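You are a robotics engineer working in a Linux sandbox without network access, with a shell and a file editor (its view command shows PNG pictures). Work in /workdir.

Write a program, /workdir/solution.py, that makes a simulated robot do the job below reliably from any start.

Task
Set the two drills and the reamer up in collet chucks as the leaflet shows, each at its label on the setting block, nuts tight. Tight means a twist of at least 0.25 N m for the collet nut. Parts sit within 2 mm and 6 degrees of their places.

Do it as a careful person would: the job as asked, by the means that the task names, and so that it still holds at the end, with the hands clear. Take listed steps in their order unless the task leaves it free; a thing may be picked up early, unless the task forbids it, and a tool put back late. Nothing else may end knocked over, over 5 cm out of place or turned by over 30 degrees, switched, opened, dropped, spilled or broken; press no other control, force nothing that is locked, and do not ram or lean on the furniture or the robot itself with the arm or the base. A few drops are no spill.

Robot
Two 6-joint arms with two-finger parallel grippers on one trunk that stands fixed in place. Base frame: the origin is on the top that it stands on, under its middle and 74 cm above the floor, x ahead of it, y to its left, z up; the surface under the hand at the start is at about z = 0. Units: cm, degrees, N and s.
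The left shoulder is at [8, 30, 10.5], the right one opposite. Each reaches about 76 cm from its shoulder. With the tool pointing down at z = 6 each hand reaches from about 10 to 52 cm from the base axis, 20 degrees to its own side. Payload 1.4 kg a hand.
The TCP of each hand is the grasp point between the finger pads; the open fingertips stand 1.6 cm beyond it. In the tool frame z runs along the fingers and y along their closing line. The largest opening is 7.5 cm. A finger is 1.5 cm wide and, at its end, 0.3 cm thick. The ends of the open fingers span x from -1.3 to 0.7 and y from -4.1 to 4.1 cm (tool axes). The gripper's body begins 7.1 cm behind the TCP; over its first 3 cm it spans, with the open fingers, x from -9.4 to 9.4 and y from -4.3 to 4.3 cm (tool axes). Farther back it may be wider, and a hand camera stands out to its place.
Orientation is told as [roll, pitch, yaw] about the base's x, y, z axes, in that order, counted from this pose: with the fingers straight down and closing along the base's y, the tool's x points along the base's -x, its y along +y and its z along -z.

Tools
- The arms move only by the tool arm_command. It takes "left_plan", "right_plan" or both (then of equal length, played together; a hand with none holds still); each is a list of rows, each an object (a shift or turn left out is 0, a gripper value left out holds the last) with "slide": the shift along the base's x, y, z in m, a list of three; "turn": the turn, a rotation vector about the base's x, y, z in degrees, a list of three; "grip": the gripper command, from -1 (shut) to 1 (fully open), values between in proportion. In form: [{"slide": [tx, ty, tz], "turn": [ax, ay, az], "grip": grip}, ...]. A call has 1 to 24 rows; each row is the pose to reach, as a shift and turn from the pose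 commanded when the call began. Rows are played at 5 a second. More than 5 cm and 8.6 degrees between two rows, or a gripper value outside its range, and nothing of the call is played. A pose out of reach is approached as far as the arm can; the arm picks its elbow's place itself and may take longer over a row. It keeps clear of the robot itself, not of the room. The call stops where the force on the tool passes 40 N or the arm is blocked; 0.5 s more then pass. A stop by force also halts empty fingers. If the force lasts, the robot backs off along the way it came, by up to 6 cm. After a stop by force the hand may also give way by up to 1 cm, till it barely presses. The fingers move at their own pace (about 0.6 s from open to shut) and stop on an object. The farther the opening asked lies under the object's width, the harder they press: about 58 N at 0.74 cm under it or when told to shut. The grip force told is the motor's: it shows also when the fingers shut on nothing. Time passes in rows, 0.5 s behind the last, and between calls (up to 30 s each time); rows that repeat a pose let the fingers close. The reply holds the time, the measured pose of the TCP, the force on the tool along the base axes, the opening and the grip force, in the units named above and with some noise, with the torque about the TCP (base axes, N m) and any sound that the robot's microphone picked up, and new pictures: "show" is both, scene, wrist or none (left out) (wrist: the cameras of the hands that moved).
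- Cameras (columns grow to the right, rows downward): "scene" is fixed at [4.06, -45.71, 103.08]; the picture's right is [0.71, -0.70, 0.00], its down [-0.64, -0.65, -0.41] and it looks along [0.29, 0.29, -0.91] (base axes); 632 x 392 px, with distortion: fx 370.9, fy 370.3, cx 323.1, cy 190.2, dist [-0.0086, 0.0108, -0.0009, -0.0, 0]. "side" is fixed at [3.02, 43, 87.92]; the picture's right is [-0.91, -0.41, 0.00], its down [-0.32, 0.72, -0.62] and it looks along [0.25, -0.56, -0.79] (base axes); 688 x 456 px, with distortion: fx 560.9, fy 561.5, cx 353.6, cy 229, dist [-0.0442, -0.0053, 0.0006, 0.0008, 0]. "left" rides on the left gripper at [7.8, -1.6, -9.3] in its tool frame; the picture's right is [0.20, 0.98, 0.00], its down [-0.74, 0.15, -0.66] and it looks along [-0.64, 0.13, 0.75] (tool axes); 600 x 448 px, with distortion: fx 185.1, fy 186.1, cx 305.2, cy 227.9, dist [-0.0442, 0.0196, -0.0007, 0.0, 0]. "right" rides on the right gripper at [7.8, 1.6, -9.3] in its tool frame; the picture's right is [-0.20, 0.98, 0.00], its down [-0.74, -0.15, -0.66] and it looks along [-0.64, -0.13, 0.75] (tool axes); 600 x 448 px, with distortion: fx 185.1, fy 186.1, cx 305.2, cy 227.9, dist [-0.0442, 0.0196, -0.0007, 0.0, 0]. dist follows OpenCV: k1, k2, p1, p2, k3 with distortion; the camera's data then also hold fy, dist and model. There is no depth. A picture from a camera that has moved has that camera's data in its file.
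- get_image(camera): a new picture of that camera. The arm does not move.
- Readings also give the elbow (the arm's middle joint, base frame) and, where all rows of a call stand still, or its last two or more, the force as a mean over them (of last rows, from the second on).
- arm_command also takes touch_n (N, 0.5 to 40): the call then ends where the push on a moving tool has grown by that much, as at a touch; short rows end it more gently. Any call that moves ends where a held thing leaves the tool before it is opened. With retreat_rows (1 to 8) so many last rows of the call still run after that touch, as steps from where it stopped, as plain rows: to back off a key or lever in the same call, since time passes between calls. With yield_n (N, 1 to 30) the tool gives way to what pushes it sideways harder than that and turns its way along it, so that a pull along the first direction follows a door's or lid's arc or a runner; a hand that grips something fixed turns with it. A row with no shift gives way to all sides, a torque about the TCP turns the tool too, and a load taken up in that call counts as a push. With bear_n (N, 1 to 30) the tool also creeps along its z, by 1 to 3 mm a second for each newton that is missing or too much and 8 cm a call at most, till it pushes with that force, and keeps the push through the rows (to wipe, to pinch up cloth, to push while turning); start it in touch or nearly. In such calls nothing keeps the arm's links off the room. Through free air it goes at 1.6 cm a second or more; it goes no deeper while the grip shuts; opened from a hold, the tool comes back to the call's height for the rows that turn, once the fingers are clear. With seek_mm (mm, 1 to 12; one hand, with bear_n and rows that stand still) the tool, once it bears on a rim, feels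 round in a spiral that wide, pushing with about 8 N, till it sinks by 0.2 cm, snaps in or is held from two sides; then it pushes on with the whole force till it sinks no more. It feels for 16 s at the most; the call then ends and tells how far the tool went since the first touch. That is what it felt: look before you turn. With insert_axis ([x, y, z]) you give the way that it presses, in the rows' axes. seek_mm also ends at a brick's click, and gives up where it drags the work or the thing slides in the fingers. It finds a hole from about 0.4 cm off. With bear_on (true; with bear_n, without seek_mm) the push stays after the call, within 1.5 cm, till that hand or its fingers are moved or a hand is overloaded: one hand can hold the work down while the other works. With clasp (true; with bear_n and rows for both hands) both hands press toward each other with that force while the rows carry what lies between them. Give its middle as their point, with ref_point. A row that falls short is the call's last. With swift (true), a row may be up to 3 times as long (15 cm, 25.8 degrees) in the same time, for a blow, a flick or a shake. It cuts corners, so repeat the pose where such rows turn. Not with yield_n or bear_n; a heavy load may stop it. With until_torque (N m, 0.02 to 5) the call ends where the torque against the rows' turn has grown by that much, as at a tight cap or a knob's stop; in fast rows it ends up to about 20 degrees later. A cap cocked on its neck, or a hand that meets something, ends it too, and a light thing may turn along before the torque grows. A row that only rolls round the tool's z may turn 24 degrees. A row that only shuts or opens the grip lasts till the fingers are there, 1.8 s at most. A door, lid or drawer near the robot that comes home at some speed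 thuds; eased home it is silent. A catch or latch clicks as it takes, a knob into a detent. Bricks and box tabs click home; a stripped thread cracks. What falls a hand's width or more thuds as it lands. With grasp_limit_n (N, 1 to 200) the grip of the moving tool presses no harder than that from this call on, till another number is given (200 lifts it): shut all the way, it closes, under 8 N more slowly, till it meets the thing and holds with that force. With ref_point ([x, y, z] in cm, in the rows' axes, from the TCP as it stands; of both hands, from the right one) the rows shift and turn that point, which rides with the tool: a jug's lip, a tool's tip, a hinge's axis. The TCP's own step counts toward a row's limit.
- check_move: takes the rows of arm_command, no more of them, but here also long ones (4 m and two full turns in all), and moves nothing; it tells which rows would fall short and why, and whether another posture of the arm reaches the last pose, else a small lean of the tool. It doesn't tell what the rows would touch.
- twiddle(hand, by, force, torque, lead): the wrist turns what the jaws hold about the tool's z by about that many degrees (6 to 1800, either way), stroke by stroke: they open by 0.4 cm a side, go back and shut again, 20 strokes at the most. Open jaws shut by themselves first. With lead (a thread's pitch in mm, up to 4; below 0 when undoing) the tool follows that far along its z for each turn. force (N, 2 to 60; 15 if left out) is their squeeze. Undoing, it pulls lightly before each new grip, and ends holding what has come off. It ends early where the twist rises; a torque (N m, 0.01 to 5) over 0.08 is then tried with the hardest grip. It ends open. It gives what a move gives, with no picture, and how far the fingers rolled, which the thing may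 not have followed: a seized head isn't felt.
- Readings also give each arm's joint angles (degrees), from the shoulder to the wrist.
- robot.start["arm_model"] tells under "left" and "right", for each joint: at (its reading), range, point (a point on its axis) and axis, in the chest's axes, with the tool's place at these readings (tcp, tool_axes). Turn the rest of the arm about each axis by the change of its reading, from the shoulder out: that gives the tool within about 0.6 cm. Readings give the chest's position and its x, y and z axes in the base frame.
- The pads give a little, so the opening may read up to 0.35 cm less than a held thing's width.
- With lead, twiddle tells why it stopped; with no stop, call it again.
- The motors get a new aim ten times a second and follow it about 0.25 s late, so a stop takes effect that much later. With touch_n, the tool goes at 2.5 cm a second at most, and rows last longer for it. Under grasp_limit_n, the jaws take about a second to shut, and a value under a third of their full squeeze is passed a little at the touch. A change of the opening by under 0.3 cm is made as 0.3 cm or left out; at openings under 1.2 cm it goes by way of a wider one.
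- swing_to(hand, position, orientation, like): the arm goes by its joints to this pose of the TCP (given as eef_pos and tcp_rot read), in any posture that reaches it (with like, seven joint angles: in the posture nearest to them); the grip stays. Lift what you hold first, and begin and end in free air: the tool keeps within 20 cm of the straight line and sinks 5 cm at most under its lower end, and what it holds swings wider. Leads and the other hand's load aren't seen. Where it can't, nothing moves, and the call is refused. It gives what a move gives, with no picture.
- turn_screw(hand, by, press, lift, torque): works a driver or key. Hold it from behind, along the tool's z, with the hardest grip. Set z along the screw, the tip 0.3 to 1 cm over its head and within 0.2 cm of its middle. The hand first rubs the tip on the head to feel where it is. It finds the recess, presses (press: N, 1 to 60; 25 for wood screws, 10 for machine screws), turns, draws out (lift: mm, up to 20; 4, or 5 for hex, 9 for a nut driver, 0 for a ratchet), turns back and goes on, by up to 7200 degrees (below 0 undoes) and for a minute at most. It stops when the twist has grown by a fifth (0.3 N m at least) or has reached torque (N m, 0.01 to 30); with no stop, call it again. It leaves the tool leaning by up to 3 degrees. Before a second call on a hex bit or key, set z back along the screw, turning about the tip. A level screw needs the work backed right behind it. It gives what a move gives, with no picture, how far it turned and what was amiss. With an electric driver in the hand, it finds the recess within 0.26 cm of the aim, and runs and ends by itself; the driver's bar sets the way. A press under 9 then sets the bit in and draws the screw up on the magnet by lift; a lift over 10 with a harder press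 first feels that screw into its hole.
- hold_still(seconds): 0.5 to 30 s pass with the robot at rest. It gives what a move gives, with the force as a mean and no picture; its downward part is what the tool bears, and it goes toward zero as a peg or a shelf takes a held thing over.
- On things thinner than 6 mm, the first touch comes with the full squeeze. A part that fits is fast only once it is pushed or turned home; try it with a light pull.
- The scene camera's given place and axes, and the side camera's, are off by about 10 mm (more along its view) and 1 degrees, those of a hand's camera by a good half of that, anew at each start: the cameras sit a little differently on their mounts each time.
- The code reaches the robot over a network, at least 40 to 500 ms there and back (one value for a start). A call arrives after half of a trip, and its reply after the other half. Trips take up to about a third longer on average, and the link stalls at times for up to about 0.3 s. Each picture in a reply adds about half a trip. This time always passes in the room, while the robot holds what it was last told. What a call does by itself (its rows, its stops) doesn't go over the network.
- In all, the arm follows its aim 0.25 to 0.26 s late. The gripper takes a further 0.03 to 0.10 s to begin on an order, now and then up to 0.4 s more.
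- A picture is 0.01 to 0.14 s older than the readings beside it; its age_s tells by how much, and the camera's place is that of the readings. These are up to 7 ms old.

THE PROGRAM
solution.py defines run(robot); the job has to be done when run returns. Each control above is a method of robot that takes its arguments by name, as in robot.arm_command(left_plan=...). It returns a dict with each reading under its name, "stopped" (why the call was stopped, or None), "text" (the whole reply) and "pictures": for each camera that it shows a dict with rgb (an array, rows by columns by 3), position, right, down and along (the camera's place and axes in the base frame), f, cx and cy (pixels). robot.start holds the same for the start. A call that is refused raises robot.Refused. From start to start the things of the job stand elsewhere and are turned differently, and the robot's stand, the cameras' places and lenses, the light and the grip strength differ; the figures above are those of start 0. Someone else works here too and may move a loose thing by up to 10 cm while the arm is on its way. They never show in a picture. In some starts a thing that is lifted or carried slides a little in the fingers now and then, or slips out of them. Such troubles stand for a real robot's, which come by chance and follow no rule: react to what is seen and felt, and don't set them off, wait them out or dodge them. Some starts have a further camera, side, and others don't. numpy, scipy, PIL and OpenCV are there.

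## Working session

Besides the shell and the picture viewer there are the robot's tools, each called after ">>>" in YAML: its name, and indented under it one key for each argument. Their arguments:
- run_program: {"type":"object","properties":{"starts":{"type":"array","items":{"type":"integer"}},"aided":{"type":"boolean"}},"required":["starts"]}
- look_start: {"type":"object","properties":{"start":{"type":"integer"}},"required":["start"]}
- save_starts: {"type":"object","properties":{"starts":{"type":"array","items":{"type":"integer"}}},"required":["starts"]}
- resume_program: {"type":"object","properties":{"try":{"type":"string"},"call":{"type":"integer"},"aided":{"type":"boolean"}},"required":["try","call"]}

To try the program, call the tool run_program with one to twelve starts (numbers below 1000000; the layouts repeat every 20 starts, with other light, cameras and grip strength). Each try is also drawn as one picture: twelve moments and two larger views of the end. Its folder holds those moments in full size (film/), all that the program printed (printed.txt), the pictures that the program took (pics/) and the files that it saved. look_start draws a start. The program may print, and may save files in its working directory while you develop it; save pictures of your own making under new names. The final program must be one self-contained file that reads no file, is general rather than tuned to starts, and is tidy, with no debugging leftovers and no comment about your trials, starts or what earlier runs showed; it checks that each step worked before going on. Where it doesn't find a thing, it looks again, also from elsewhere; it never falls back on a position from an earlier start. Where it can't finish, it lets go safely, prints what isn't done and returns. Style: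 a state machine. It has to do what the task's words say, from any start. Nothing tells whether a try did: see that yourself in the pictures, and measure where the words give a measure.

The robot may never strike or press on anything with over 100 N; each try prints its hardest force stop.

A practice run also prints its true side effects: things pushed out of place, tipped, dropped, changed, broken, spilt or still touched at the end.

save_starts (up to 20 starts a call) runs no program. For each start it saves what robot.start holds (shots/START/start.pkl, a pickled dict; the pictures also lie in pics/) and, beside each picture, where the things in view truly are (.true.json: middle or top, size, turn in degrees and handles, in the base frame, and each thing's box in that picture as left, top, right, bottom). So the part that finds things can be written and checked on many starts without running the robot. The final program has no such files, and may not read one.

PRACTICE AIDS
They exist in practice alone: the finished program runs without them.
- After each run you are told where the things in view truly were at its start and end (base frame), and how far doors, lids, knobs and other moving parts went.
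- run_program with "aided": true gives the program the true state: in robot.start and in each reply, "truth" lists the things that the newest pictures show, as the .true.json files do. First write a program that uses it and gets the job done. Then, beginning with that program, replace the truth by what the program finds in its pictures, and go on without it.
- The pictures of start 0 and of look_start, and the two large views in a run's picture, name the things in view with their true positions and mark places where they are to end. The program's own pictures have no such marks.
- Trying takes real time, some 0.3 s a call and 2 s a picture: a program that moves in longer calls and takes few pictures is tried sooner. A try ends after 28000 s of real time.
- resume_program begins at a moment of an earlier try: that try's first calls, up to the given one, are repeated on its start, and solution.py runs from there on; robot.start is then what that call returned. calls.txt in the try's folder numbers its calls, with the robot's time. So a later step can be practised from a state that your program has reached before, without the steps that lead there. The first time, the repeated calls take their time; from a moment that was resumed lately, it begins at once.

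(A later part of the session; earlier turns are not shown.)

```bash
cd /workdir; cat src/10_geometry.py src/20_shapes.py
```

```text
import itertools
from dataclasses import dataclass

import cv2
import numpy as np
from scipy.spatial import ConvexHull, cKDTree

# ---------------------------------------------------------------- geometry (cm)

X, Y, Z = np.eye(3)
DEG = np.pi / 180
DOWN = np.diag([-1.0, 1.0, -1.0])


def vec(*values):
    return np.array(values, float)


def norm(v):
    return float(np.linalg.norm(v))


def unit(v):
    return v / max(norm(v), 1e-12)


def cross(a, b):
    return vec(a[1] * b[2] - a[2] * b[1], a[2] * b[0] - a[0] * b[2], a[0] * b[1] - a[1] * b[0])


def skew(v):
    return np.array([[0, -v[2], v[1]], [v[2], 0, -v[0]], [-v[1], v[0], 0]])


def rotation(vector):
    return cv2.Rodrigues(np.array(vector, float))[0]


def rotation_vector(R):
    sine = vec(R[2, 1] - R[1, 2], R[0, 2] - R[2, 0], R[1, 0] - R[0, 1]) / 2
    cosine = (np.trace(R) - 1) / 2
    if cosine < -0.99:
        return cv2.Rodrigues(np.array(R))[0].ravel()
    return unit(sine) * np.arctan2(norm(sine), cosine)


def about(axis, degrees):
    return rotation(axis * degrees * DEG)


def turning(a, b):
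    """The least rotation that takes direction a to direction b."""
    normal = cross(a, b)
    return rotation(unit(normal) * np.arctan2(norm(normal), a @ b))


def angle(a, b):
    return np.arctan2(norm(cross(a, b)), a @ b) / DEG


def bearing(v):
    return np.arctan2(v[1], v[0]) / DEG


def wrap(degrees, period=360):
    return (degrees + period / 2) % period - period / 2


class Pose:
    """A rigid placement: rotation R and position p."""
    __slots__ = ('p', 'R')

    def __init__(self, p=(0, 0, 0), R=None):
        self.p = np.array(p, float)
        self.R = np.eye(3) if R is None else R

    def __matmul__(self, other):
        if isinstance(other, Pose):
            return Pose(self.p + self.R @ other.p, self.R @ other.R)
        return np.asarray(other, float) @ self.R.T + self.p

    @property
    def inverse(self):
        return Pose(-self.p @ self.R, self.R.T)

    @property
    def axis(self):
        return self.R[:, 2]

    def local(self, points):
        return (points - self.p) @ self.R

    def shifted(self, shift):
        return Pose(self.p + shift, self.R)

    def turned(self, R, centre):
        return Pose(centre + R @ (self.p - centre), R @ self.R)

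    def nudged(self, twist):
        """Moved by a small shift and turn, both given in its own axes."""
        return Pose(self.p + self.R @ twist[:3], self.R @ rotation(twist[3:]))

    def toward(self, other, share):
        turn = rotation_vector(other.R @ self.R.T)
        return Pose(self.p + (other.p - self.p) * share, rotation(turn * share) @ self.R)

    def gap(self, other):
        """Distance and angle to another pose."""
        return norm(other.p - self.p), norm(rotation_vector(other.R @ self.R.T)) / DEG

    def twists(self):
        """Matrix taking a twist in its own axes to a twist about the origin."""
        matrix = np.zeros((6, 6))
        matrix[:3, :3] = matrix[3:, 3:] = self.R
        matrix[:3, 3:] = skew(self.p) @ self.R
        return matrix


class Solid:
    """The convex hull of some corners."""

    def __init__(self, corners):
        self.corners = np.array(corners, float)
        self.planes = np.unique(ConvexHull(self.corners).equations.round(4), axis=0)

    @classmethod
    def box(cls, xs, ys, zs):
        return cls(list(itertools.product(xs, ys, zs)))

    @classmethod
    def cone(cls, r0, z0, r1, z1, sides=16):
        turns = np.arange(sides) * 2 * np.pi / sides
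        return cls([(r * np.cos(a), r * np.sin(a), z) for r, z in ((r0, z0), (r1, z1)) for a in turns])

    def distance(self, points):
        return (points @ self.planes[:, :3].T + self.planes[:, 3]).max(-1)

    def hides(self, eye, points, grow):
        """Which points cannot be seen from the eye for this solid."""
        near = self.planes[:, :3] @ eye + self.planes[:, 3] - grow
        far = points @ self.planes[:, :3].T + self.planes[:, 3] - grow
        share = near / np.where(near == far, 1e-9, near - far)
        enter = np.where((near > 0) & (far <= 0), share, 0).max(1)
        leave = np.where((near <= 0) & (far > 0), share, 1).min(1)
        return ~((near > 0) & (far > 0)).any(1) & (enter < leave)

    def cloud(self, spacing):
        """Points spread over its surface."""
        points = [self.corners]
        for a, b, c in self.corners[ConvexHull(self.corners).simplices]:
            n = int(max(norm(b - a), norm(c - a), norm(c - b)) / spacing * 2) + 1
            points.append([a + (b - a) * i / n + (c - a) * j / n
                           for i in range(n + 1) for j in range(n + 1 - i)])
        points = np.vstack(points)
        return points[np.unique(np.round(points / spacing), axis=0, return_index=True)[1]]


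# ---------------------------------------------------------------- the arms' build

SIDES = {'left': 1.0, 'right': -1.0}
UPPER_ARM, FOREARM, WRIST_DROP = 26.4, vec(24.5, 0, 6.0), 7.4
WRIST_TO_TCP = vec(4.4, 0, 16.63)
JOINT_MIN = vec(-148, -88, 2, -88, 2, -118)
JOINT_MAX = vec(173, 118, 175, 88, 178, 118)


def foot(side):
    return vec(6, 30 * side, 0)


def chain(side, q):
    """The tool's pose at these joint angles, and each joint's place and axis."""
    R = about(Z, -side * q[0])
    shoulder = foot(side) + R @ vec(2, 0, 10.5)
    hinge = R[:, 1]
    R = R @ about(Y, q[1])
    elbow = shoulder + R[:, 2] * UPPER_ARM
    R = R @ about(Y, q[2] - 90)
    knuckle = elbow + R @ FOREARM
    R = R @ about(Y, q[3] - 90)
    wrist, lean = knuckle - R[:, 2] * WRIST_DROP, side * R[:, 0]
    R = R @ about(X, side * (q[4] - 90)) @ about(Z, side * q[5]) @ DOWN
    places = np.array([foot(side), shoulder, elbow, knuckle, wrist, wrist])
    axes = np.array([-side * Z, hinge, hinge, hinge, lean, -side * R[:, 2]])
    return Pose(wrist + R @ WRIST_TO_TCP, R), places, axes


def joints_for(side, tool):
    """The joint angles for a tool pose, or None beyond the arm's length."""
    wrist = tool.p - tool.R @ WRIST_TO_TCP - foot(side)
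    swing = bearing(wrist)
    M = about(Z, -swing) @ tool.R @ DOWN
    pitch = np.arctan2(M[0, 2], M[2, 2])
    out = np.hypot(wrist[0], wrist[1]) - 2 + WRIST_DROP * np.sin(pitch)
    up = wrist[2] - 10.5 + WRIST_DROP * np.cos(pitch)
    fore = norm(FOREARM)
    cosine = (out * out + up * up - UPPER_ARM ** 2 - fore ** 2) / (2 * UPPER_ARM * fore)
    if abs(cosine) > 1:
        return None
    bend = np.arccos(cosine)
    shoulder = np.arctan2(out, up) - np.arctan2(fore * np.sin(bend), UPPER_ARM + fore * cosine)
    elbow = bend + np.arctan2(FOREARM[2], FOREARM[0])
    lean = -np.arcsin(np.clip(M[1, 2], -1, 1))
    roll = np.arctan2(M[1, 0], M[1, 1])
    return vec(-side * swing * DEG, shoulder, elbow, pitch + np.pi - shoulder - elbow,
               np.pi / 2 + side * lean, side * roll) / DEG


def slack(q):
    """Degrees left before a joint's stop, a stretched elbow or a folded wrist."""
    if q is None:
        return -180.0
    return min((q - JOINT_MIN).min(), (JOINT_MAX - q).min(), (q[2] - 25) / 2, 72 - abs(q[4] - 90))


# ---------------------------------------------------------------- what things look like
# An outline is a list of rows: a point, the direction of the edge there (the inside lies
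# to its left), and how the colour changes outward (zeros: in any way).
# A skin is a list of rows: a point, the way it faces, and the tint expected there.

ANY = (0, 0, 0)
BRIGHTENS = (0.58, 0.58, 0.58)
DARKENS = (-0.58, -0.58, -0.58)
CLEAR, SOLID, SHINY, LIGHT, DARK, RED, BLUE, YELLOW = range(8)
FADES = {RED: (-0.5, 0.6, 0.6), BLUE: (0.8, 0.5, -0.3), YELLOW: (-0.45, -0.1, 0.89)}


def line(a, b, count, change=ANY, trim=0.08):
    a, b = np.array(a, float), np.array(b, float)
    shares = np.linspace(trim, 1 - trim, count)[:, None]
    return np.hstack([a + (b - a) * shares, np.tile(np.r_[unit(b - a), change], (count, 1))])


def ring(radius, z, count, change=ANY, centre=(0, 0), span=(0, 360)):
    a = (span[0] + (span[1] - span[0]) * (np.arange(count) + 0.5) / count) * DEG
    return np.c_[centre[0] + radius * np.cos(a), centre[1] + radius * np.sin(a), z + 0 * a,
                 -np.sin(a), np.cos(a), 0 * a, np.tile(change, (count, 1))]


def polygon(corners, spacing, change=ANY, trim=0.08):
    corners = np.array(corners, float)
    return np.vstack([line(a, b, int(norm(b - a) / spacing) + 2, change, trim)
                      for a, b in zip(corners, np.roll(corners, -1, 0))])


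def rectangle(xs, ys, z, spacing, change=ANY, trim=0.08):
    corners = [(xs[0], ys[0], z), (xs[1], ys[0], z), (xs[1], ys[1], z), (xs[0], ys[1], z)]
    return polygon(corners, spacing, change, trim)


def flanks(eye, r0, z0, r1, z1, count, change=ANY):
    """The two sides of a cone's silhouette."""
    cosine = (r0 + (r1 - r0) / (z1 - z0) * (eye[2] - z0)) / max(np.hypot(eye[0], eye[1]), 1e-6)
    if abs(cosine) > 0.95:
        return np.zeros((0, 9))
    sides = []
    for sign in (1, -1):
        a = np.arctan2(eye[1], eye[0]) + sign * np.arccos(cosine)
        ends = [(r * np.cos(a), r * np.sin(a), z) for r, z in ((r0, z0), (r1, z1))]
        sides.append(line(*ends[::sign], count, change, 0.12))
    return np.vstack(sides)


def face(rows, tint, facing=Z):
    """Skin at the points of an outline, all facing one way."""
    return np.c_[rows[:, :3], np.tile(np.r_[facing, tint], (len(rows), 1))]


def wall(rows, tint, rise=0):
    """Skin at the points of a level outline, facing outward and so many degrees upward."""
    facing = np.cross(rows[:, 3:6], Z) * np.cos(rise * DEG) + Z * np.sin(rise * DEG)
    return np.c_[rows[:, :3], facing, np.full(len(rows), tint)]


def sphere(count):
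    z, a = np.linspace(-1, 1, count), np.arange(count) * 2.39996
    return np.c_[np.sqrt(1 - z * z) * np.cos(a), np.sqrt(1 - z * z) * np.sin(a), z]


SIGHT_LINES = sphere(160)


class Shape:
    """Solids, skin, fixed edges, round flanks and rims; z is the axis, the origin at the bottom."""

    def __init__(self, solids, skin, edges, cones=(), rims=(), round=False):
        self.solids, self.cones, self.round = solids, cones, round
        self.skin, self.edges = np.vstack(skin), np.vstack(edges)
        self.rims = np.vstack(rims) if rims else np.zeros((0, 9))
        self.corners = np.vstack([solid.corners for solid in solids])
        self.centre = (self.corners.min(0) + self.corners.max(0)) / 2
        self.reach = np.linalg.norm(self.corners - self.centre, axis=1).max()
        self.height = self.corners[:, 2].max()
        self.cloud = np.vstack([solid.cloud(0.6 if self.reach < 20 else 1.5) for solid in solids])
        self.shown = np.array([self.showing(way) for way in SIGHT_LINES], np.float32)

    def showing(self, way):
        """How much each point of the skin counts when seen from one direction."""
        points, halo = self.skin[:, :3], self.skin[:, 6] == CLEAR
        ends = points - way * 50 * halo[:, None] + way * 0.45 * ~halo[:, None]
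        covered = np.any([np.where(halo, solid.hides(way * 900, ends, 0.15), solid.hides(way * 900, ends, -0.1))
                          for solid in self.solids], 0)
        return ~covered * np.where(halo, 1, np.maximum(self.skin[:, 3:6] @ way, 0))

    def outline(self, eye):
        """Rims count only where they are silhouette: the side faces one way, the end the other."""
        outward = np.cross(self.rims[:, 3:6], Z)
        sight = eye - self.rims[:, :3]
        upward = np.where(self.rims[:, 2] > self.rims[:, 2].mean(), 1, -1) if len(self.rims) else 1
        end_seen = sight[:, 2] * upward > 0
        rims = self.rims[((outward * sight).sum(1) > 0) != end_seen].copy()
        rims[eye[2] < rims[:, 2], 3:6] *= -1
        return np.vstack([self.edges, rims] + [flanks(eye, *cone) for cone in self.cones])


SOCKET_PITCH, BLOCK_TOP = 8.5, 4.8
COLOURS = (RED, BLUE, YELLOW)
SHANK, CHUCK_LENGTH, COLLET_LENGTH, TOOL_LENGTH, NUT_HEIGHT = 4.0, 9.0, 3.5, 10.5, 2.5


class BlockShape(Shape):
    RAILS, RAIL_TOP = ((-2.92, -2.22), (2.22, 2.92)), 5.6

    def __init__(self):
        xs, ys, z = (-13, 13), (-4.95, 3.35), BLOCK_TOP
        solids = [Solid.box(xs, ys, (0, z)), Solid.box((-16.2, 16.2), (-2.6, 1.6), (0, 1.2))]
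        solids += [Solid.box((-12.8, 12.8), rail, (z, self.RAIL_TOP)) for rail in self.RAILS]
        skin = [face(line((-12, y, self.RAIL_TOP), (12, y, self.RAIL_TOP), 5), DARK) for y in (-2.55, 2.55)]
        skin += [face(line((-12, 0, z), (12, 0, z), 6, trim=0), LIGHT), wall(rectangle((-14, 14), (-6, 4.4), z, 5), CLEAR, 45)]
        edges = [rectangle(xs, ys, z, 1.0)]
        for k, colour in enumerate(COLOURS):
            x, y = (k - 1) * SOCKET_PITCH - 3.02, -3.94
            skin.append(face(ring(0.3, z, 8, centre=(x, y)), colour))
            edges.append(ring(1.02, z, 14, centre=((k - 1) * SOCKET_PITCH, 0)))
            edges.append(rectangle((x - 0.75, x + 0.75), (y - 0.82, y + 0.82), z, 0.6, FADES[colour], 0.2))
        super().__init__(solids, skin, edges)

    def outline(self, eye):
        rails = []
        for front, back in self.RAILS:
            low = BLOCK_TOP if eye[1] < front else self.RAIL_TOP
            high = BLOCK_TOP if eye[1] > back else self.RAIL_TOP
            rails += [line((-12.8, front, low), (12.8, front, low), 22, BRIGHTENS, 0.03),
                      line((12.8, back, high), (-12.8, back, high), 22, BRIGHTENS, 0.03)]
        return np.vstack([self.edges] + rails)


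def chuck_shape():
    half = np.arcsin(2.1 / 2.5) / DEG
    x, top = 2.5 * np.cos(half * DEG), 5.5
    arcs = ((-half, half), (180 - half, 180 + half))
    rim = [(2.5 * np.cos(a * DEG), 2.5 * np.sin(a * DEG)) for arc in arcs for a in np.linspace(*arc, 7)]
    solids = [Solid.cone(0.9, 0, 0.9, SHANK), Solid([(*xy, z) for xy in rim for z in (SHANK, top)]),
              Solid.cone(1.6, top, 1.56, CHUCK_LENGTH)]
    skin = [wall(ring(1.5, 6.6, 10), SOLID), wall(ring(1.5, 8.3, 14), LIGHT), wall(ring(2.05, 4.8, 20), DARK),
            face(ring(1.95, 5.4, 14), DARK), face(ring(1.7, SHANK, 10), DARK, -Z), face(ring(1.35, 9, 8), SOLID),
            wall(ring(0.7, 0.7, 8), SHINY), wall(ring(0.7, 2.2, 8), SHINY)]
    skin += [wall(ring(*where, 10), CLEAR, rise) for *where, rise in
             ((1.6, 2.4, 0), (1.0, -0.6, -60), (3.0, 3.9, 0), (3.0, 5.7, 0), (2.2, 7.7, 0), (1.8, 9.6, 45))]
    rims = [ring(2.5, z, 11, BRIGHTENS, span=arc) for z in (SHANK, top) for arc in arcs]
    rims += [line((s * x, s * 2.1, z), (-s * x, s * 2.1, z), 5, BRIGHTENS) for z in (SHANK, top) for s in (1, -1)]
    edges = [ring(1.53, CHUCK_LENGTH, 22), ring(1.24, CHUCK_LENGTH, 22, BRIGHTENS), ring(1.58, top, 16)]
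    return Shape(solids, skin, edges, [(1.6, top, 1.58, CHUCK_LENGTH, 8)], rims)


def collet_shape(bore, colour):
    solids = [Solid.cone(0.87, 0, 1.27, 3.1), Solid.cone(1.28, 3.1, 1.13, COLLET_LENGTH)]
    skin = [wall(ring((bore + 1.2) / 2, 3.45, 16), colour, 70), wall(ring(1.25, 2.95, 8), colour),
            wall(ring(0.85, 1.2, 10), SHINY), wall(ring(1.6, 1.5, 10), CLEAR), wall(ring(1.6, 3.8, 12), CLEAR, 45)]
    edges = [ring(1.13, COLLET_LENGTH, 22, FADES[colour]), ring(bore, 3.42, 14, BRIGHTENS),
             ring(1.27, 2.75, 22, FADES[colour])]
    return Shape(solids, skin, edges, [(0.87, 0, 1.22, 2.7, 4)], round=True)


def tool_shape(radius, tint):
    skin = [wall(ring(radius / 2, z, 6), tint) for z in np.arange(4, 10.0)]
    return Shape([Solid.cone(radius, 0, radius, TOOL_LENGTH, 8)], skin, [ring(radius, 0, 8)],
                 [(radius, 0, radius, 5.5, 12), (radius, 5.5, radius, 10, 8)], round=True)


def nut_shape():
    skin = [face(ring(1.5, 2.4, 14), DARK), face(ring(0.9, 2.4, 6), DARK), wall(ring(1.9, 1.2, 14), DARK),
            wall(ring(2.5, 2.7, 14), CLEAR, 45), wall(ring(2.5, -0.2, 14), CLEAR, -45), wall(ring(2.6, 1.2, 14), CLEAR)]
    return Shape([Solid.cone(2.03, 0, 2.03, NUT_HEIGHT - 0.15)], skin, [ring(0.84, NUT_HEIGHT, 14)],
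                 [(2.02, 0, 2.02, 2.35, 5, BRIGHTENS)], [ring(2.02, 0, 30, BRIGHTENS), ring(2.02, 2.35, 30)], round=True)


def box_halo(xs, ys, top):
    xs, ys = np.add(xs, (-0.8, 0.8)), np.add(ys, (-0.8, 0.8))
    return np.vstack([wall(rectangle(xs, ys, top + 0.5, 3), CLEAR, 45), wall(rectangle(xs, ys, -0.3, 3), CLEAR, -45)])


CHUCK_HOLES = [vec(x, 0, 0.6) for x in (-7.74, 0, 7.74)]
COLLET_HOLES = [vec(x, -3, 0.45) for x in (-6.2, 0, 6.2)]
TOOL_HOLES = [vec(x, 3, 0.4) for x in (-6.2, 0, 6.2)]


def chuck_stand_shape():
    xs, ys, top = (-11, 11), (-3.5, 3.5), 4.6
    skin = [face(rectangle((-10.2, 10.2), (-2.7, 2.7), top, 2), LIGHT), box_halo(xs, ys, top),
            wall(rectangle(xs, ys, 1, 4), SOLID)]
    edges = [rectangle(xs, ys, top, 1.0), rectangle(xs, ys, 0, 1.5)]
    edges += [ring(1.06, top, 12, BRIGHTENS, hole) for hole in CHUCK_HOLES]
    return Shape([Solid.box(xs, ys, (0, top))], skin, edges)


def tool_stand_shape():
    xs, high, low = (-9.5, 9.5), 3.4, 1.53
    skin = [face(rectangle((-8.7, 8.7), (0.8, 4.7), high, 2.5), LIGHT), face(rectangle((-8.7, 8.7), (-4.8, -1.2), low, 2.5), LIGHT),
            box_halo(xs, (-5.5, 5.5), 2.5)]
    edges = [rectangle(xs, (0, 5.5), high, 1.2), rectangle(xs, (-5.5, 0), low, 1.2)]
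    edges += [ring(1.08, low, 12, BRIGHTENS, hole) for hole in COLLET_HOLES]
    return Shape([Solid.box(xs, (0, 5.5), (0, high)), Solid.box(xs, (-5.5, 5.5), (0, low))], skin, edges)


def leaflet_shape():
    sheet = np.array([(-21, -9.65, 0), (21, -9.65, 0), (21, 3.6, 26.5), (-21, 3.6, 26.5)])
    inner = sheet.mean(0) + (sheet - sheet.mean(0)) * 0.92
    skin = [face(polygon(inner, 4), LIGHT, unit(vec(0, -2, 1))), wall(line((-21, -11, 0), (21, -11, 0), 14), CLEAR, -45)]
    skin += [wall(line((x, -9 if x > 0 else -5, 1), (x, -5 if x > 0 else -9, 1), 4), CLEAR) for x in (-22.3, 22.3)]
    return Shape([Solid([*sheet, (-21, 9.65, 0), (21, 9.65, 0)])], skin, [polygon(sheet, 1.5)])


def robot_stand_shape():
    solids = [Solid.cone(5, 0, 4.6, 12), Solid([*Solid.cone(3.5, 10, 3.5, 11).corners, *Solid.cone(3.5, 69, 3.5, 70).corners - 20 * X])]
    for side in SIDES.values():
        solids += [Solid(Solid.box((-4, 4), (-10.2, 10.2), (0, 1)).corners + foot(side)),
                   Solid(Solid.cone(4.6, 0, 4.6, 8).corners + foot(side))]
    return Shape(solids, [np.zeros((0, 7))], [np.zeros((0, 9))])


ROBOT_STAND = robot_stand_shape()
BLOCK, CHUCK, NUT = BlockShape(), chuck_shape(), nut_shape()
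CHUCK_STAND, TOOL_STAND, LEAFLET = chuck_stand_shape(), tool_stand_shape(), leaflet_shape()
TOOL_RADII = (0.6, 0.4, 0.5)
COLLETS = [collet_shape(radius, colour) for radius, colour in zip(TOOL_RADII, COLOURS)]
TOOLS = [tool_shape(radius, tint) for radius, tint in zip(TOOL_RADII, (YELLOW, DARK, LIGHT))]


class HandShape:
    """The gripper in the tool frame; the left one mirrors the right."""
    # Finger (-1 or 1), the ends of a silhouette edge, points on it, least opening that shows it.
    EDGES = ((-1, (0.77, -2.0, -4.64), (0.77, -0.68, -1.47), 10, 0),
             (-1, (0.75, -0.54, -0.72), (0.76, -0.21, 1.08), 5, 0),
             (-1, (0.63, -2.29, -6.51), (0.65, -2.27, -5.1), 5, 0),
             (-1, (-1.15, -0.01, 0.71), (-4.85, -0.23, -3.4), 10, 3),
             (-1, (0.61, -0.07, 1.42), (0.5, -0.05, 1.48), 2, 3),
             (1, (0.74, 0.19, 1.08), (0.73, 0.52, -0.73), 5, 0),
             (1, (0.75, 0.67, -1.48), (0.77, 2.39, -5.66), 12, 0),
             (1, (-6.05, 0.22, -4.68), (-1.1, -0.1, 0.71), 10, 6),
             (1, (0.6, -0.05, 1.42), (0.7, 0.1, 1.35), 2, 3),
             (1, (0.0, 2.29, -6.27), (-3.0, 2.32, -6.25), 6, 6))
    TIP = Solid([(0.75, 0, 1.55), (0.75, 0.2, 1.55), (-0.4, 0, 1.55), (-0.4, 0.2, 1.55),
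                 (0.75, 0, -1.1), (0.75, 0.6, -1.1), (-2.8, 0, -1.1), (-2.8, 0.6, -1.1)])
    ROOT = Solid([(0.75, 0, -1.1), (0.75, 0.6, -1.1), (-2.8, 0, -1.1), (-2.8, 0.6, -1.1),
                  (0.75, 2.4, -5.3), (-6.6, 2.4, -5.3), (-6.6, 0, -5.3),
                  (0.75, 0, -7.2), (0.75, 2.4, -7.2), (-8, 0, -7.2), (-8, 2.4, -7.2)])
    BODY = (Solid.box((-9.5, 0.8), (-4.4, 4.4), (-10.2, -6.3)), Solid.box((-7.5, -1.3), (-3.1, 3.1), (-20, -10)))

    BALLS = np.array([(0, 0, -2), (-4, 0, -7), (6, 0, -9.3)])

    def __init__(self, side):
        self.mirror = vec(1, -side, 1)
        self.camera = Solid([*Solid.box((5.9, 9.8), (-0.3, 3.5), (-11.6, -7.5)).corners * self.mirror,
                             *Solid.box((0, 1), (-1, 1), (-13, -9)).corners])
        self.width = 7.5
        self.solids = ()

    def outline(self, eye):
        rows = []
        for finger, a, b, count, least in self.EDGES:
            if self.width >= least:
                ends = (np.array([b, a]) + finger * self.width / 2 * Y) * self.mirror
                rows.append(line(*ends[::int(self.mirror[1])], count, BRIGHTENS, 0))
        return np.vstack(rows)

    def extremes(self, width):
        finger = np.vstack([self.TIP.corners, self.ROOT.corners]) + width / 2 * Y
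        return np.vstack([finger, finger * (1, -1, 1), self.camera.corners, *(solid.corners for solid in self.BODY)])

    @staticmethod
    def folded(points, width):
        """Tool-frame points as seen from the nearer finger."""
        return np.c_[points[:, 0], np.abs(points[:, 1]) - width / 2, points[:, 2]]

    def hides(self, eye, points, grow):
        hidden = np.any([solid.hides(eye, points, grow) for solid in self.BODY], 0)
        for finger in (1, -1):
            flip, shift = vec(1, finger, 1), self.width / 2 * Y
            for solid in (self.TIP, self.ROOT):
                hidden |= solid.hides(eye * flip - shift, points * flip - shift, grow)
        return hidden
```

```bash
cd /workdir; cat src/30_vision.py src/40_belief.py
```

```text
# ---------------------------------------------------------------- pictures

def grid(xs, ys, step, z=0.0):
    return np.stack(np.meshgrid(np.arange(xs[0], xs[1] + 1e-6, step), np.arange(ys[0], ys[1] + 1e-6, step), [z]), -1).reshape(-1, 3)


class View:
    """One picture with its lens; the colours are scaled by those of the bench top."""
    BENCH = vec(78, 95, 115)

    def __init__(self, camera, picture, posture):
        self.camera, self.posture = camera, posture
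        self.size = vec(*np.shape(picture['rgb'])[1::-1])
        self.focal = vec(picture['f'], picture.get('fy', picture['f']))
        self.middle = vec(picture['cx'], picture['cy'])
        self.dist = np.array(picture.get('dist', np.zeros(5)), float)
        self.image = np.asarray(picture['rgb'], np.float32)
        self.image *= (self.BENCH / self.bench_colour()).astype(np.float32)
        self.blurs = {0: self.image}

    def bench_colour(self):
        """The bluest wide patch of the bench in view; failing that, what this camera saw before."""
        points = self.camera.pose.local(grid((0, 56), (-66, 50), 1.0))
        colours = sample(self.image, self.pixels(points[self.frames(points)])) + 1
        if len(colours) > 300:
            blueness = np.log(colours[:, 2] / colours[:, 0])
            top = np.percentile(blueness, 85)
            if self.camera.bench is None or top > np.log(self.camera.bench[2] / self.camera.bench[0]) - 0.1:
                self.camera.bench = np.median(colours[np.abs(blueness - top + 0.03) < 0.08], 0)
        return self.BENCH if self.camera.bench is None else self.camera.bench

    def tint_maps(self, shaded):
        """How well each pixel passes for each tint, from -1 to 1; where shaded, dark means darker."""
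        red, green, blue = np.log((self.blurred(0.6) + 4) / (self.BENCH + 4).astype(np.float32)).transpose(2, 0, 1)
        light, warm = (red + green + blue) / 3, red - blue
        black, neutral = np.tanh((-0.9 - light) / 0.15), np.tanh((warm - 0.13) / 0.06)
        solid = np.maximum(np.tanh((np.abs(warm) - 0.15) / 0.06), black)
        dark = np.maximum(black, np.minimum(neutral, np.tanh((-0.3 * shaded - light) / (0.2 + 0.15 * shaded))))
        return np.stack([-solid, solid, solid, np.minimum(neutral, np.tanh((light - 0.05) / 0.15)), dark,
                         np.tanh((red - green - 0.3 * (green - blue) - 0.35) / 0.08), np.tanh((-warm - 0.13) / 0.06),
                         np.tanh((green - blue - 0.47) / 0.1)])

    def blurred(self, sigma):
        if sigma not in self.blurs:
            self.blurs[sigma] = cv2.GaussianBlur(self.image, (0, 0), sigma)
        return self.blurs[sigma]

    def pixels(self, points):
        """Where points given in the camera's frame appear."""
        depth = np.maximum(points[..., 2], 0.01)
        x, y = np.clip(points[..., 0] / depth, -4, 4), np.clip(points[..., 1] / depth, -4, 4)
        k1, k2, p1, p2, k3 = self.dist
        r = x * x + y * y
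        bent = np.minimum(r, 4.5)
        scale = 1 + bent * (k1 + bent * (k2 + bent * k3))
        return np.stack([x * scale + 2 * p1 * x * y + p2 * (r + 2 * x * x),
                         y * scale + p1 * (r + 2 * y * y) + 2 * p2 * x * y], -1) * self.focal + self.middle

    def frames(self, points, border=4):
        """Which points given in the camera's frame fall inside the picture."""
        uv = self.pixels(points)
        ahead = (points[..., 2] > 2) & (np.abs(points[..., :2]).max(-1) < 2 * points[..., 2])
        return ahead & (uv > border).all(-1) & (uv < self.size - 1 - border).all(-1)

    def rays(self, uv):
        matrix = np.array([[self.focal[0], 0, self.middle[0]], [0, self.focal[1], self.middle[1]], [0, 0, 1]])
        flat = cv2.undistortPointsIter(np.asarray(uv, float).reshape(-1, 1, 2), matrix, self.dist,
                                       None, None, (3, 30, 1e-5))[:, 0]
        return np.c_[flat, np.ones(len(flat))]


def sample(image, uv):
    """The image's values at any array of pixel places."""
    flat = np.asarray(uv, np.float32).reshape(-1, 2)
    grid = np.resize(flat, (len(flat) // 1024 + 1, 1024, 2))
    values = cv2.remap(image, grid, None, cv2.INTER_LINEAR, borderMode=cv2.BORDER_REPLICATE)
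    return values.reshape(-1, *image.shape[2:])[:len(flat)].reshape(uv.shape[:-1] + image.shape[2:])


def contrast(step, change):
    """How well colour steps across edges agree with the expected change."""
    signed = np.maximum(np.einsum('...c,...c', step, change), 0)
    return np.where(change.any(-1), signed, np.sqrt(np.einsum('...c,...c', step, step)))


@dataclass
class Fit:
    """A shape laid over a picture."""
    pose: Pose                 # of the shape, in the camera's frame
    offset: np.ndarray         # from the expected pose, in units of its uncertainty
    information: np.ndarray    # what the edges tell about that offset
    support: float             # the share of its outline that lies on edges
    length: float              # of the outline in view, in pixels

    @property
    def merit(self):
        return self.support - 0.004 * self.offset @ self.offset


class Aligner:
    """Fits a shape's outline to a picture, starting from an uncertain pose."""

    def __init__(self, view, shape, pose, spread, hidden):
        self.view, self.shape, self.pose, self.spread, self.hidden = view, shape, pose, spread, hidden

    def placed(self, offset):
        return self.pose.nudged(self.spread @ offset)

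    def seen_edges(self, pose):
        edges = self.shape.outline(pose.local(np.zeros(3)))
        edges = edges[self.view.frames(pose @ edges[:, :3])]
        return edges[~self.hidden(pose, edges[:, :3])] if len(edges) else edges

    def project(self, pose, edges):
        """Pixels, outward normals, pixels per cm along the edge, and pixel motion per offset."""
        steps = np.concatenate([np.zeros((1, len(edges), 3)), edges[None, :, 3:6],
                                np.broadcast_to(np.eye(3)[:, None], (3, len(edges), 3))])
        uv = self.view.pixels(pose @ (edges[:, :3] + 0.01 * steps))
        along, slide = (uv[1] - uv[0]) * 100, (uv[2:] - uv[0]).transpose(1, 2, 0) * 100
        scale = np.linalg.norm(along, axis=1) + 1e-9
        normals = np.c_[-along[:, 1], along[:, 0]] / scale[:, None]
        motion = np.concatenate([slide, np.cross(edges[:, None, :3], slide)], 2) @ self.spread
        return uv[0], normals, scale, motion

    def search(self, edges, doubt, keep):
        """The most promising offsets, by sampling from coarse to fine."""
        edges = edges[::len(edges) // 130 + 1]
        uv, normals, _, motion = self.project(self.pose, edges)
        across = np.einsum('nk,nkj->nj', normals, motion)
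        rng = np.random.default_rng(0)
        offsets = rng.standard_normal((int(np.clip(30 * doubt ** 2, 200, 2500)), 6)) * 1.3
        offsets[0] = 0
        for blur in [b for b in (3, 2) if doubt > 2 * b] + [1.2, 1.2]:
            places = uv + np.einsum('nkj,sj->snk', motion, offsets)
            image = self.view.blurred(blur)
            step = contrast(sample(image, places + normals * blur) - sample(image, places - normals * blur),
                            edges[:, 6:])
            score = (step / (step + 10)).mean(1) - 0.003 * (offsets ** 2).sum(1)
            best = []
            for i in np.argsort(-score)[:300]:
                if all(np.abs(across @ (offsets[i] - other)).mean() > 0.6 * blur for other in best):
                    best.append(offsets[i])
                    if len(best) == 10:
                        break
            local = np.linalg.cholesky(np.linalg.inv(np.eye(6) + across.T @ across / len(uv) / (0.5 * blur) ** 2))
            offsets = np.vstack([best, np.repeat(best, 50, 0) + rng.standard_normal((50 * len(best), 6)) @ local.T])
        return best[:keep]

    def nearest_edges(self, uv, normals, change, sigma):
        """For each point the distance to the likeliest edge along its normal, and that edge's weight."""
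        reach = int(max(5 * sigma, 5)) + 2
        steps = np.arange(-reach, reach + 1) * 0.5
        places = uv[:, None] + steps[:, None] * normals[:, None]
        along = (normals[:, ::-1] * (1, -1))[:, None]
        profile = sample(self.view.image, np.stack([places - along, places, places + along])).mean(0)
        slope = contrast(profile[:, 2:] - profile[:, :-2], change[:, None])
        before, peak, after, steps = slope[:, :-2], slope[:, 1:-1], slope[:, 2:], steps[2:-2]
        score = ((peak >= before) & (peak > after)) * peak / (peak + 12) * np.exp(-0.5 * (steps / sigma) ** 2)
        at = np.arange(len(uv)), score.argmax(1)
        before, peak, after = before[at], peak[at], after[at]
        distance = steps[at[1]] + np.clip(0.25 * (before - after) / np.minimum(before - 2 * peak + after, -1e-6), -1, 1)
        return distance, (score[at] > 0) * peak ** 2 / (peak ** 2 + 40)

    def refine(self, offset, sigmas):
        edges = self.seen_edges(self.placed(offset))
        if len(edges) < 8:
            return None
        for sigma in sigmas:
            uv, normals, _, motion = self.project(self.placed(offset), edges)
            pixels_per_cm = np.median(self.view.focal[0] / (self.placed(offset) @ edges[:, :3])[:, 2])
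            sigma = np.hypot(sigma, 0.05 * pixels_per_cm)
            distance, weight = self.nearest_edges(uv, normals, edges[:, 6:], sigma)
            gaps = np.linalg.norm(np.diff(uv, axis=0), axis=1)
            span = np.minimum(np.minimum(np.r_[gaps, 6], np.r_[6, gaps]), 6) + 0.01
            weight = weight / (1 + (distance / (0.7 * sigma)) ** 2) ** 2
            trust = weight * span / max(12, span.sum() / 40) / 0.25 ** 2
            across = np.einsum('nk,nkj->nj', normals, motion)
            information = across.T @ (across * trust[:, None])
            offset = offset + np.linalg.solve(information + np.eye(6), across.T @ (trust * distance) - offset)
        return Fit(self.placed(offset), offset, information, (weight @ span) / span.sum(), span.sum())

    def run(self, tries=3):
        edges = self.seen_edges(self.pose)
        if len(edges) < 8:
            return None
        _, normals, _, motion = self.project(self.pose, edges)
        doubt = np.sqrt((np.einsum('nk,nkj->nj', normals, motion) ** 2).sum(1).mean())
        starts = self.search(edges, doubt, tries) if doubt > 1.0 else [np.zeros(6)]
        fits = [self.refine(start, (2, 1.5, 1.2, 1, 1)) for start in starts]
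        return max(filter(None, fits), key=lambda fit: fit.merit, default=None)


# ---------------------------------------------------------------- what is believed about the cell

def spread_of(shift, turn):
    """Standard deviations of a pose: cm and degrees, one number or three each."""
    return np.r_[np.broadcast_to(shift, 3), np.broadcast_to(turn, 3) * DEG]


def doubt(shape, R, shift, turn, spin=0.0):
    """The spread of a shape's pose: along and about its carrier's axes, and about its own axis."""
    turns = np.c_[R.T * turn, Z * spin] * DEG
    turns[2] *= not shape.round
    return np.block([[R.T * shift, skew(shape.centre) @ turns], [np.zeros((3, 3)), turns]])


class Filter:
    """One Kalman filter over the errors of the arms, the cameras and every thing's pose."""

    def __init__(self):
        self.covariance = np.zeros((0, 0))
        self.members = []

    def enrol(self, member, deviations):
        start = len(self.covariance)
        member.slot = slice(start, start + len(deviations))
        self.covariance = np.pad(self.covariance, (0, len(deviations)))
        self.members.append(member)
        self.reset(member.slot, deviations)

    def reset(self, slot, deviations, kept=0.0):
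        self.covariance[slot] *= kept
        self.covariance[:, slot] *= kept
        self.loosen(slot, np.asarray(deviations) * np.sqrt(1 - kept * kept))

    def loosen(self, slot, deviations):
        deviations = np.diag(deviations) if np.ndim(deviations) == 1 else deviations
        self.covariance[slot, slot] += deviations @ deviations.T

    def blank(self):
        return np.zeros((6, len(self.covariance)))

    def spread(self, jacobian):
        return np.linalg.cholesky(jacobian @ self.covariance @ jacobian.T + np.diag([1e-6] * 3 + [1e-8] * 3))

    def absorb(self, jacobian, spread, fit):
        gain = np.linalg.solve(spread, jacobian @ self.covariance).T
        correction = gain @ fit.offset
        self.covariance -= gain @ (np.eye(6) - np.linalg.inv(np.eye(6) + fit.information)) @ gain.T
        for member in self.members:
            member.correct(correction[member.slot])


class Thing:
    """A rigid thing, placed in the base frame or carried by an arm."""

    def __init__(self, kalman, name, shape, placement, deviations, carrier=None):
        self.kalman, self.name, self.shape = kalman, name, shape
        self.placement, self.carrier = placement, carrier
        kalman.enrol(self, deviations)

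    @property
    def pose(self):
        return self.carrier.pose @ self.placement if self.carrier else self.placement

    @property
    def centre(self):
        return self.pose @ self.shape.centre

    def put(self, placement, deviations, carrier=None):
        self.placement, self.carrier = placement, carrier
        self.kalman.reset(self.slot, deviations)

    def correct(self, twist):
        self.placement = self.placement.nudged(twist)

    def jacobian(self):
        matrix = self.carrier.jacobian() if self.carrier else self.kalman.blank()
        matrix[:, self.slot] = self.pose.twists()
        return matrix


class Camera(Thing):
    def __init__(self, kalman, name, placement, deviations, carrier=None):
        super().__init__(kalman, name, None, placement, deviations, carrier)
        self.bench = None


class Linkage:
    """Where a hand truly is, given its joint readings: a shifted foot, offsets, sag and play."""
    SAG = vec(0, 0.3, 0, -0.35, -0.3, -0.08)
    SAG_FREE = vec(0, 0, 100, 70, 90, 0)
    PLAY = vec(0.13, 0.1, 0.1, 0.14, 0.14, 0.16)

    def __init__(self, kalman, side):
        self.kalman, self.side = kalman, side
        self.errors = np.r_[np.zeros(12), self.SAG, np.zeros(6)]
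        self.q = self.pose = None
        kalman.enrol(self, np.r_[spread_of((0.7, 0.5, 0.25), (0.4, 0.7, 0.3)),
                                 0.7, 0.7, 0.7, 1.6, 1.6, 1.6, np.full(6, 0.15), self.PLAY])

    def solve(self, q):
        e = self.errors
        tool, places, axes = chain(self.side, q + e[6:12] + e[12:18] * (q - self.SAG_FREE) * DEG + e[18:])
        base = Pose(foot(self.side) + e[:3], rotation(e[3:6])) @ Pose(-foot(self.side))
        return base @ tool, base @ places, axes @ base.R.T

    def move_to(self, q):
        if self.q is not None and np.abs(q - self.q).max() > 0.05:
            kept = 0.8 * np.exp(-np.abs(q - self.q).max() / 20)
            self.errors[18:] *= kept
            self.kalman.reset(slice(self.slot.stop - 6, self.slot.stop), self.PLAY, kept)
        self.q = q
        self.correct(0)

    def correct(self, step):
        self.errors += step
        self.pose, self.places, self.axes = self.solve(self.q)

    def jacobian(self):
        joints = np.vstack([np.cross(self.places, self.axes).T, self.axes.T]) * DEG
        matrix = self.kalman.blank()
        matrix[:, self.slot] = np.hstack([Pose(foot(self.side)).twists(), joints,
                                          joints * (self.q - self.SAG_FREE) * DEG, joints])
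        return matrix

    def joints_for(self, tool):
        """The joint readings at which the hand truly has this pose, or None."""
        e = self.errors
        base = Pose(foot(self.side) + e[:3], rotation(e[3:6])) @ Pose(-foot(self.side))
        q = joints_for(self.side, base.inverse @ tool)
        if q is None:
            return None
        return q - e[6:12] - e[12:18] * (q - e[6:12] - self.SAG_FREE) * DEG - e[18:]
```

```bash
cd /workdir; cat src/50_cell.py src/60_paths.py
```

```text
# ---------------------------------------------------------------- the robot in its cell

class Setback(Exception):
    """A step did not go as it should."""


def camera_pose(picture):
    axes = np.array([picture['right'], picture['down'], picture['along']], float).T
    left, _, right = np.linalg.svd(axes)
    return Pose(picture['position'], left @ right)


def link_balls(tool, places):
    """Centres of balls that cover an arm's links, from the shoulder to the gripper's body."""
    stops = [*places[1:5], tool @ vec(-4.4, 0, -11)]
    return np.vstack([np.linspace(a, b, n, endpoint=False) for a, b, n in zip(stops, stops[1:], (7, 7, 2, 2))])


def near_rays(eye, points, centres, radius):
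    """Which lines of sight pass within a radius of any of the centres."""
    sights, centres = points - eye, np.atleast_2d(centres) - eye
    lengths = (sights ** 2).sum(1)[:, None]
    dots = sights @ centres.T
    share = np.clip(dots / lengths, 0, 1)
    return ((centres ** 2).sum(1) - 2 * share * dots + share ** 2 * lengths < radius ** 2).any(1)


class Arm:
    """One arm: its readings, where its hand truly is, and its commands in true poses."""
    LINK_RADIUS = 4.6

    def __init__(self, cell, name):
        self.cell, self.name, self.side = cell, name, SIDES[name]
        self.linkage = Linkage(cell.kalman, self.side)
        self.hand = Thing(cell.kalman, 'hand', HandShape(self.side), Pose(), np.zeros(6), self.linkage)
        self.read(cell.robot.start)
        mount = self.reading.inverse @ camera_pose(cell.robot.start['pictures'][name])
        self.camera = Camera(cell.kalman, name, mount, spread_of((0.45, 0.45, 0.6), 0.45), self.linkage)
        self.held = None

    @property
    def pose(self):
        return self.linkage.pose

    @property
    def width(self):
        return self.hand.shape.width

    @property
    def balls(self):
        return link_balls(self.pose, self.linkage.places)

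    def read(self, reply):
        roll, pitch, yaw = reply[self.name + '_tcp_rot']
        self.reading = Pose(reply[self.name + '_eef_pos'], about(Z, yaw) @ about(Y, pitch) @ about(X, roll) @ DOWN)
        self.hand.shape.width = reply[self.name + '_width']
        self.force = np.array(reply.get(self.name + '_mean force', reply[self.name + '_contact_force']), float)
        self.torque = np.array(reply[self.name + '_wrist_torque'], float)
        q = joints_for(self.side, self.reading)
        self.linkage.move_to(np.delete(reply[self.name + '_joint angles'], 2) if q is None else q)

    def play(self, postures, opening=None, **options):
        """Run through joint postures, one a row. Gives the last reply."""
        for start in range(0, len(postures), 24):
            rows = []
            for q in postures[start:start + 24]:
                goal = chain(self.side, q)[0]
                rows.append({'slide': ((goal.p - self.reading.p) / 100).tolist(),
                             'turn': (rotation_vector(goal.R @ self.reading.R.T) / DEG).tolist()})
                if opening is not None:
                    rows[-1]['grip'] = float(np.clip(opening / 3.75 - 1, -1, 1))
            last = start + 24 >= len(postures)
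            given = {key: value for key, value in options.items() if last or key != 'show'}
            reply = self.cell.take(self.cell.robot.arm_command(**{self.name + '_plan': rows}, **given))
            if reply['stopped']:
                break
        return reply

    def straight(self, goal, step=2.5):
        """Joint postures along the straight way to a pose."""
        distance, degrees = self.pose.gap(goal)
        count = int(max(distance / step, degrees / 6)) + 1
        postures = [self.linkage.joints_for(self.pose.toward(goal, (i + 1) / count)) for i in range(count)]
        if any(slack(q) < -1 for q in postures):
            raise Setback(f'the {self.name} arm cannot reach along its way')
        return postures

    def glide(self, goal, step=2.5, rests=1, **options):
        postures = self.straight(goal, step)
        return self.play(postures + postures[-1:] * rests, **options)

    def grip(self, opening, rests=4, **options):
        return self.play([self.linkage.q] * rests, opening, **options)


class Cell:
    """The robot, the things around it, and all that is known about where they are."""

    def __init__(self, robot):
        self.robot, self.kalman, self.things = robot, Filter(), []
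        self.arms = [Arm(self, name) for name in SIDES]
        self.left, self.right = self.arms
        self.cameras = {arm.name: arm.camera for arm in self.arms}
        for name, picture in robot.start['pictures'].items():
            if name not in self.cameras:
                self.cameras[name] = Camera(self.kalman, name, camera_pose(picture), spread_of((0.9, 0.9, 1.3), 0.7))
        self.add('stand', ROBOT_STAND, Pose(), np.zeros(6))
        self.views = {}
        self.take(robot.start)

    def take(self, reply):
        for arm in self.arms:
            if arm.name + '_eef_pos' in reply:
                arm.read(reply)
        self.views = {name: View(self.cameras[name], picture, self.posture)
                      for name, picture in (reply.get('pictures') or {}).items()}
        return reply

    def picture(self, name):
        if name not in self.views:
            self.take(self.robot.get_image(camera=name))
        return self.views[name]

    @property
    def posture(self):
        return [(arm.linkage.q, arm.width) for arm in self.arms]

    def recall(self, views):
        """Go through earlier pictures, each with the arms as they stood for it."""
        now = self.posture
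        for view in [*views, None]:
            for arm, (q, width) in zip(self.arms, view.posture if view else now):
                arm.linkage.move_to(q)
                arm.hand.shape.width = width
            if view:
                yield view

    def add(self, name, shape, pose, deviations):
        self.things.append(Thing(self.kalman, name, shape, pose, deviations))
        return self.things[-1]

    def hidden(self, camera, points, but=()):
        """Which points of the base frame the camera cannot see for hands, arms and things."""
        eye, hidden = camera.pose.p, np.zeros(len(points), bool)
        for arm in self.arms:
            own = camera is arm.camera
            if not own:
                hidden |= near_rays(eye, points, [*arm.balls, arm.camera.pose.p], Arm.LINK_RADIUS + 1)
            near = near_rays(eye, points, arm.pose @ vec(-4, 0, -8), 15)
            if arm.hand not in but and near.any():
                hidden[near] |= arm.hand.shape.hides(arm.pose.local(eye), arm.pose.local(points[near]),
                                                     0.12 if own else 1.5)
        for thing in self.things:
            if thing not in but:
                pose = thing.pose
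                near = near_rays(eye, points, pose @ thing.shape.centre, thing.shape.reach)
                for solid in thing.shape.solids if near.any() else ():
                    hidden[near] |= solid.hides(pose.local(eye), pose.local(points[near]), -0.03)
        return hidden

    def align(self, view, thing):
        """Lay a thing's outline over a picture. Gives the fit and the means to accept it."""
        camera = view.camera
        jacobian = np.linalg.solve(thing.pose.twists(), thing.jacobian() - camera.jacobian())
        spread = self.kalman.spread(jacobian)

        def hidden(pose, points):
            covered = self.hidden(camera, camera.pose @ pose @ points, [thing])
            for solid in thing.shape.solids:
                covered |= solid.hides(pose.local(np.zeros(3)), points, -0.07)
            return covered

        fit = Aligner(view, thing.shape, camera.pose.inverse @ thing.pose, spread, hidden).run()
        return fit, lambda: self.kalman.absorb(jacobian, spread, fit)

    def measure(self, view, thing, least=0.5):
        """Improve the belief by a thing's look in a picture; None if it is not seen there."""
        fit, accept = self.align(view, thing)
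        if fit is None or fit.support < least or fit.length < 25:
            return None
        accept()
        return fit


# ---------------------------------------------------------------- moving without touching

def facing_out(side, heading, radius, height, tilt=0.0, roll=0.0):
    """A tool pose at a bearing and distance from an arm's foot, leaning outward by so much."""
    R = about(Z, heading)
    return Pose(foot(side) + R @ vec(radius, 0, height), R @ about(Y, -tilt) @ about(Z, roll) @ DOWN)


class Room:
    """What one arm has to keep clear of, as a cloud of points."""

    def __init__(self, arm, but=()):
        self.arm = arm
        other, = (each for each in arm.cell.arms if each is not arm)
        clouds = [thing.pose @ thing.shape.cloud for thing in arm.cell.things
                  if thing not in but and thing is not arm.held]
        balls = np.vstack([other.balls, other.pose @ other.hand.shape.BALLS])
        self.points = np.vstack([balls, *clouds])
        self.radii = np.where(np.arange(len(self.points)) < len(balls), Arm.LINK_RADIUS + 2, 0)
        self.tree = cKDTree(self.points)

    def hand_gap(self, tool, width):
        """Least distance from the gripper to anything, the bench included."""
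        shape = self.arm.hand.shape
        near = self.tree.query_ball_point(tool @ vec(-1, 0, -8), 17)
        points, radii = tool.local(self.points[near]), self.radii[near]
        folded = shape.folded(points, width)
        gaps = [solid.distance(folded) for solid in (shape.TIP, shape.ROOT)]
        gaps += [solid.distance(points) for solid in (*shape.BODY, shape.camera)]
        return min((np.min(gaps, 0) - radii).min(initial=5), (shape.extremes(width) @ tool.R[2]).min() + tool.p[2])

    def load_gap(self, shape, pose):
        near = self.tree.query_ball_point(pose @ shape.centre, shape.reach + 4)
        points = pose.local(self.points[near])
        gaps = np.min([solid.distance(points) for solid in shape.solids], 0) - self.radii[near]
        return min(gaps.min(initial=5), (shape.corners @ pose.R[2]).min() + pose.p[2])

    def link_gap(self, tool, places):
        balls = link_balls(tool, places)[5:]
        distance, nearest = self.tree.query(balls)
        own_foot = np.linalg.norm(balls[7:] - places[1], axis=1).min() - Arm.LINK_RADIUS
        return min((distance - self.radii[nearest]).min(), balls[:, 2].min(), own_foot) - Arm.LINK_RADIUS + 1

    def gap(self, q, width):
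        tool, places, _ = self.arm.linkage.solve(q)
        held = self.arm.held
        load = self.load_gap(held.shape, tool @ held.placement) if held else 5
        return min(self.hand_gap(tool, width), self.link_gap(tool, places), load)

    def sweep(self, a, b):
        """Postures from one to another, a row apart."""
        poses = [chain(self.arm.side, a + (b - a) * share)[0] for share in np.linspace(0, 1, 7)]
        gaps = np.array([p.gap(q) for p, q in zip(poses, poses[1:])]).max(0) * 6
        count = int(max(gaps[0] / 3.6, gaps[1] / 7.0, np.abs(b - a).max() / 9)) + 1
        return [a + (b - a) * (i + 1) / count for i in range(count)]

    def route(self, goal, width):
        """Postures that lead to a goal with room to spare, or None."""
        start, rng = self.arm.linkage.q, np.random.default_rng(1)
        ends = [(chain(self.arm.side, q)[0], self.gap(q, width)) for q in (start, goal)]
        known = {}

        def roomy(q):
            tool = chain(self.arm.side, q)[0]
            need = min(2.2, *(gap - 0.25 + 0.12 * (tool.gap(end) @ vec(1, 0.15)) for end, gap in ends))
            return slack(q) > -1 and self.gap(q, width) >= need

        def free(a, b):
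            key = (*a, *b)
            if key not in known:
                rows = np.array([a, *self.sweep(a, b)])
                known[key] = all(map(roomy, rows[1:])) and all(map(roomy, (rows[1:] + rows[:-1]) / 2))
            return known[key]

        def raised(q):
            tool = chain(self.arm.side, q)[0]
            backed = [joints_for(self.arm.side, tool.shifted(way * 4)) for way in (Z, -tool.axis)]
            return [q] + [np.clip(q + vec(0, -lift, 0, 0, 0, 0), JOINT_MIN + 3, None) for lift in (7, 15, 28)] + \
                [each for each in backed if slack(each) > 0] + [vec(q[0], -25, 100, 70, 90, q[5])]

        ways = [[start, a, b, goal] for a in raised(start) for b in raised(goal)]
        ways.sort(key=lambda way: sum(np.linalg.norm((a - b) * (1, 1.5, 1, 0.5, 0.4, 0.3)) for a, b in zip(way, way[1:])))
        for _ in range(60):
            a, b = (raised(q)[rng.integers(4)] + rng.normal(0, 1, 6) * (10, 8, 10, 10, 15, 25) for q in (start, goal))
            ways.append([start, a, vec(a[0], -25, 100, 70, 90, a[5]), vec(b[0], -25, 100, 70, 90, b[5]), b, goal])
        for way in ways:
            legs = [(a, b) for a, b in zip(way, way[1:]) if np.abs(a - b).max() > 1e-6]
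            if all(slack(q) > -1 for q in way[1:]) and all(free(a, b) for a, b in legs):
                return [q for a, b in legs for q in self.sweep(a, b)] or [goal]
        return None


def travel(arm, goal, opening=None, **options):
    """Take the hand through free air to a pose."""
    q = arm.linkage.joints_for(goal)
    rows = Room(arm).route(q, max(arm.width, opening or 0)) if slack(q) > -1 else None
    if rows is None:
        raise Setback(f'no free way for the {arm.name} arm')
    before = [arm.linkage.q, *rows][-2]
    reply = arm.play([*rows[:-1], before + (q - before) * 0.7, q, q], opening, **options)
    if reply['stopped']:
        raise Setback(f'the {arm.name} arm was stopped on its way: {reply["stopped"]}')
```

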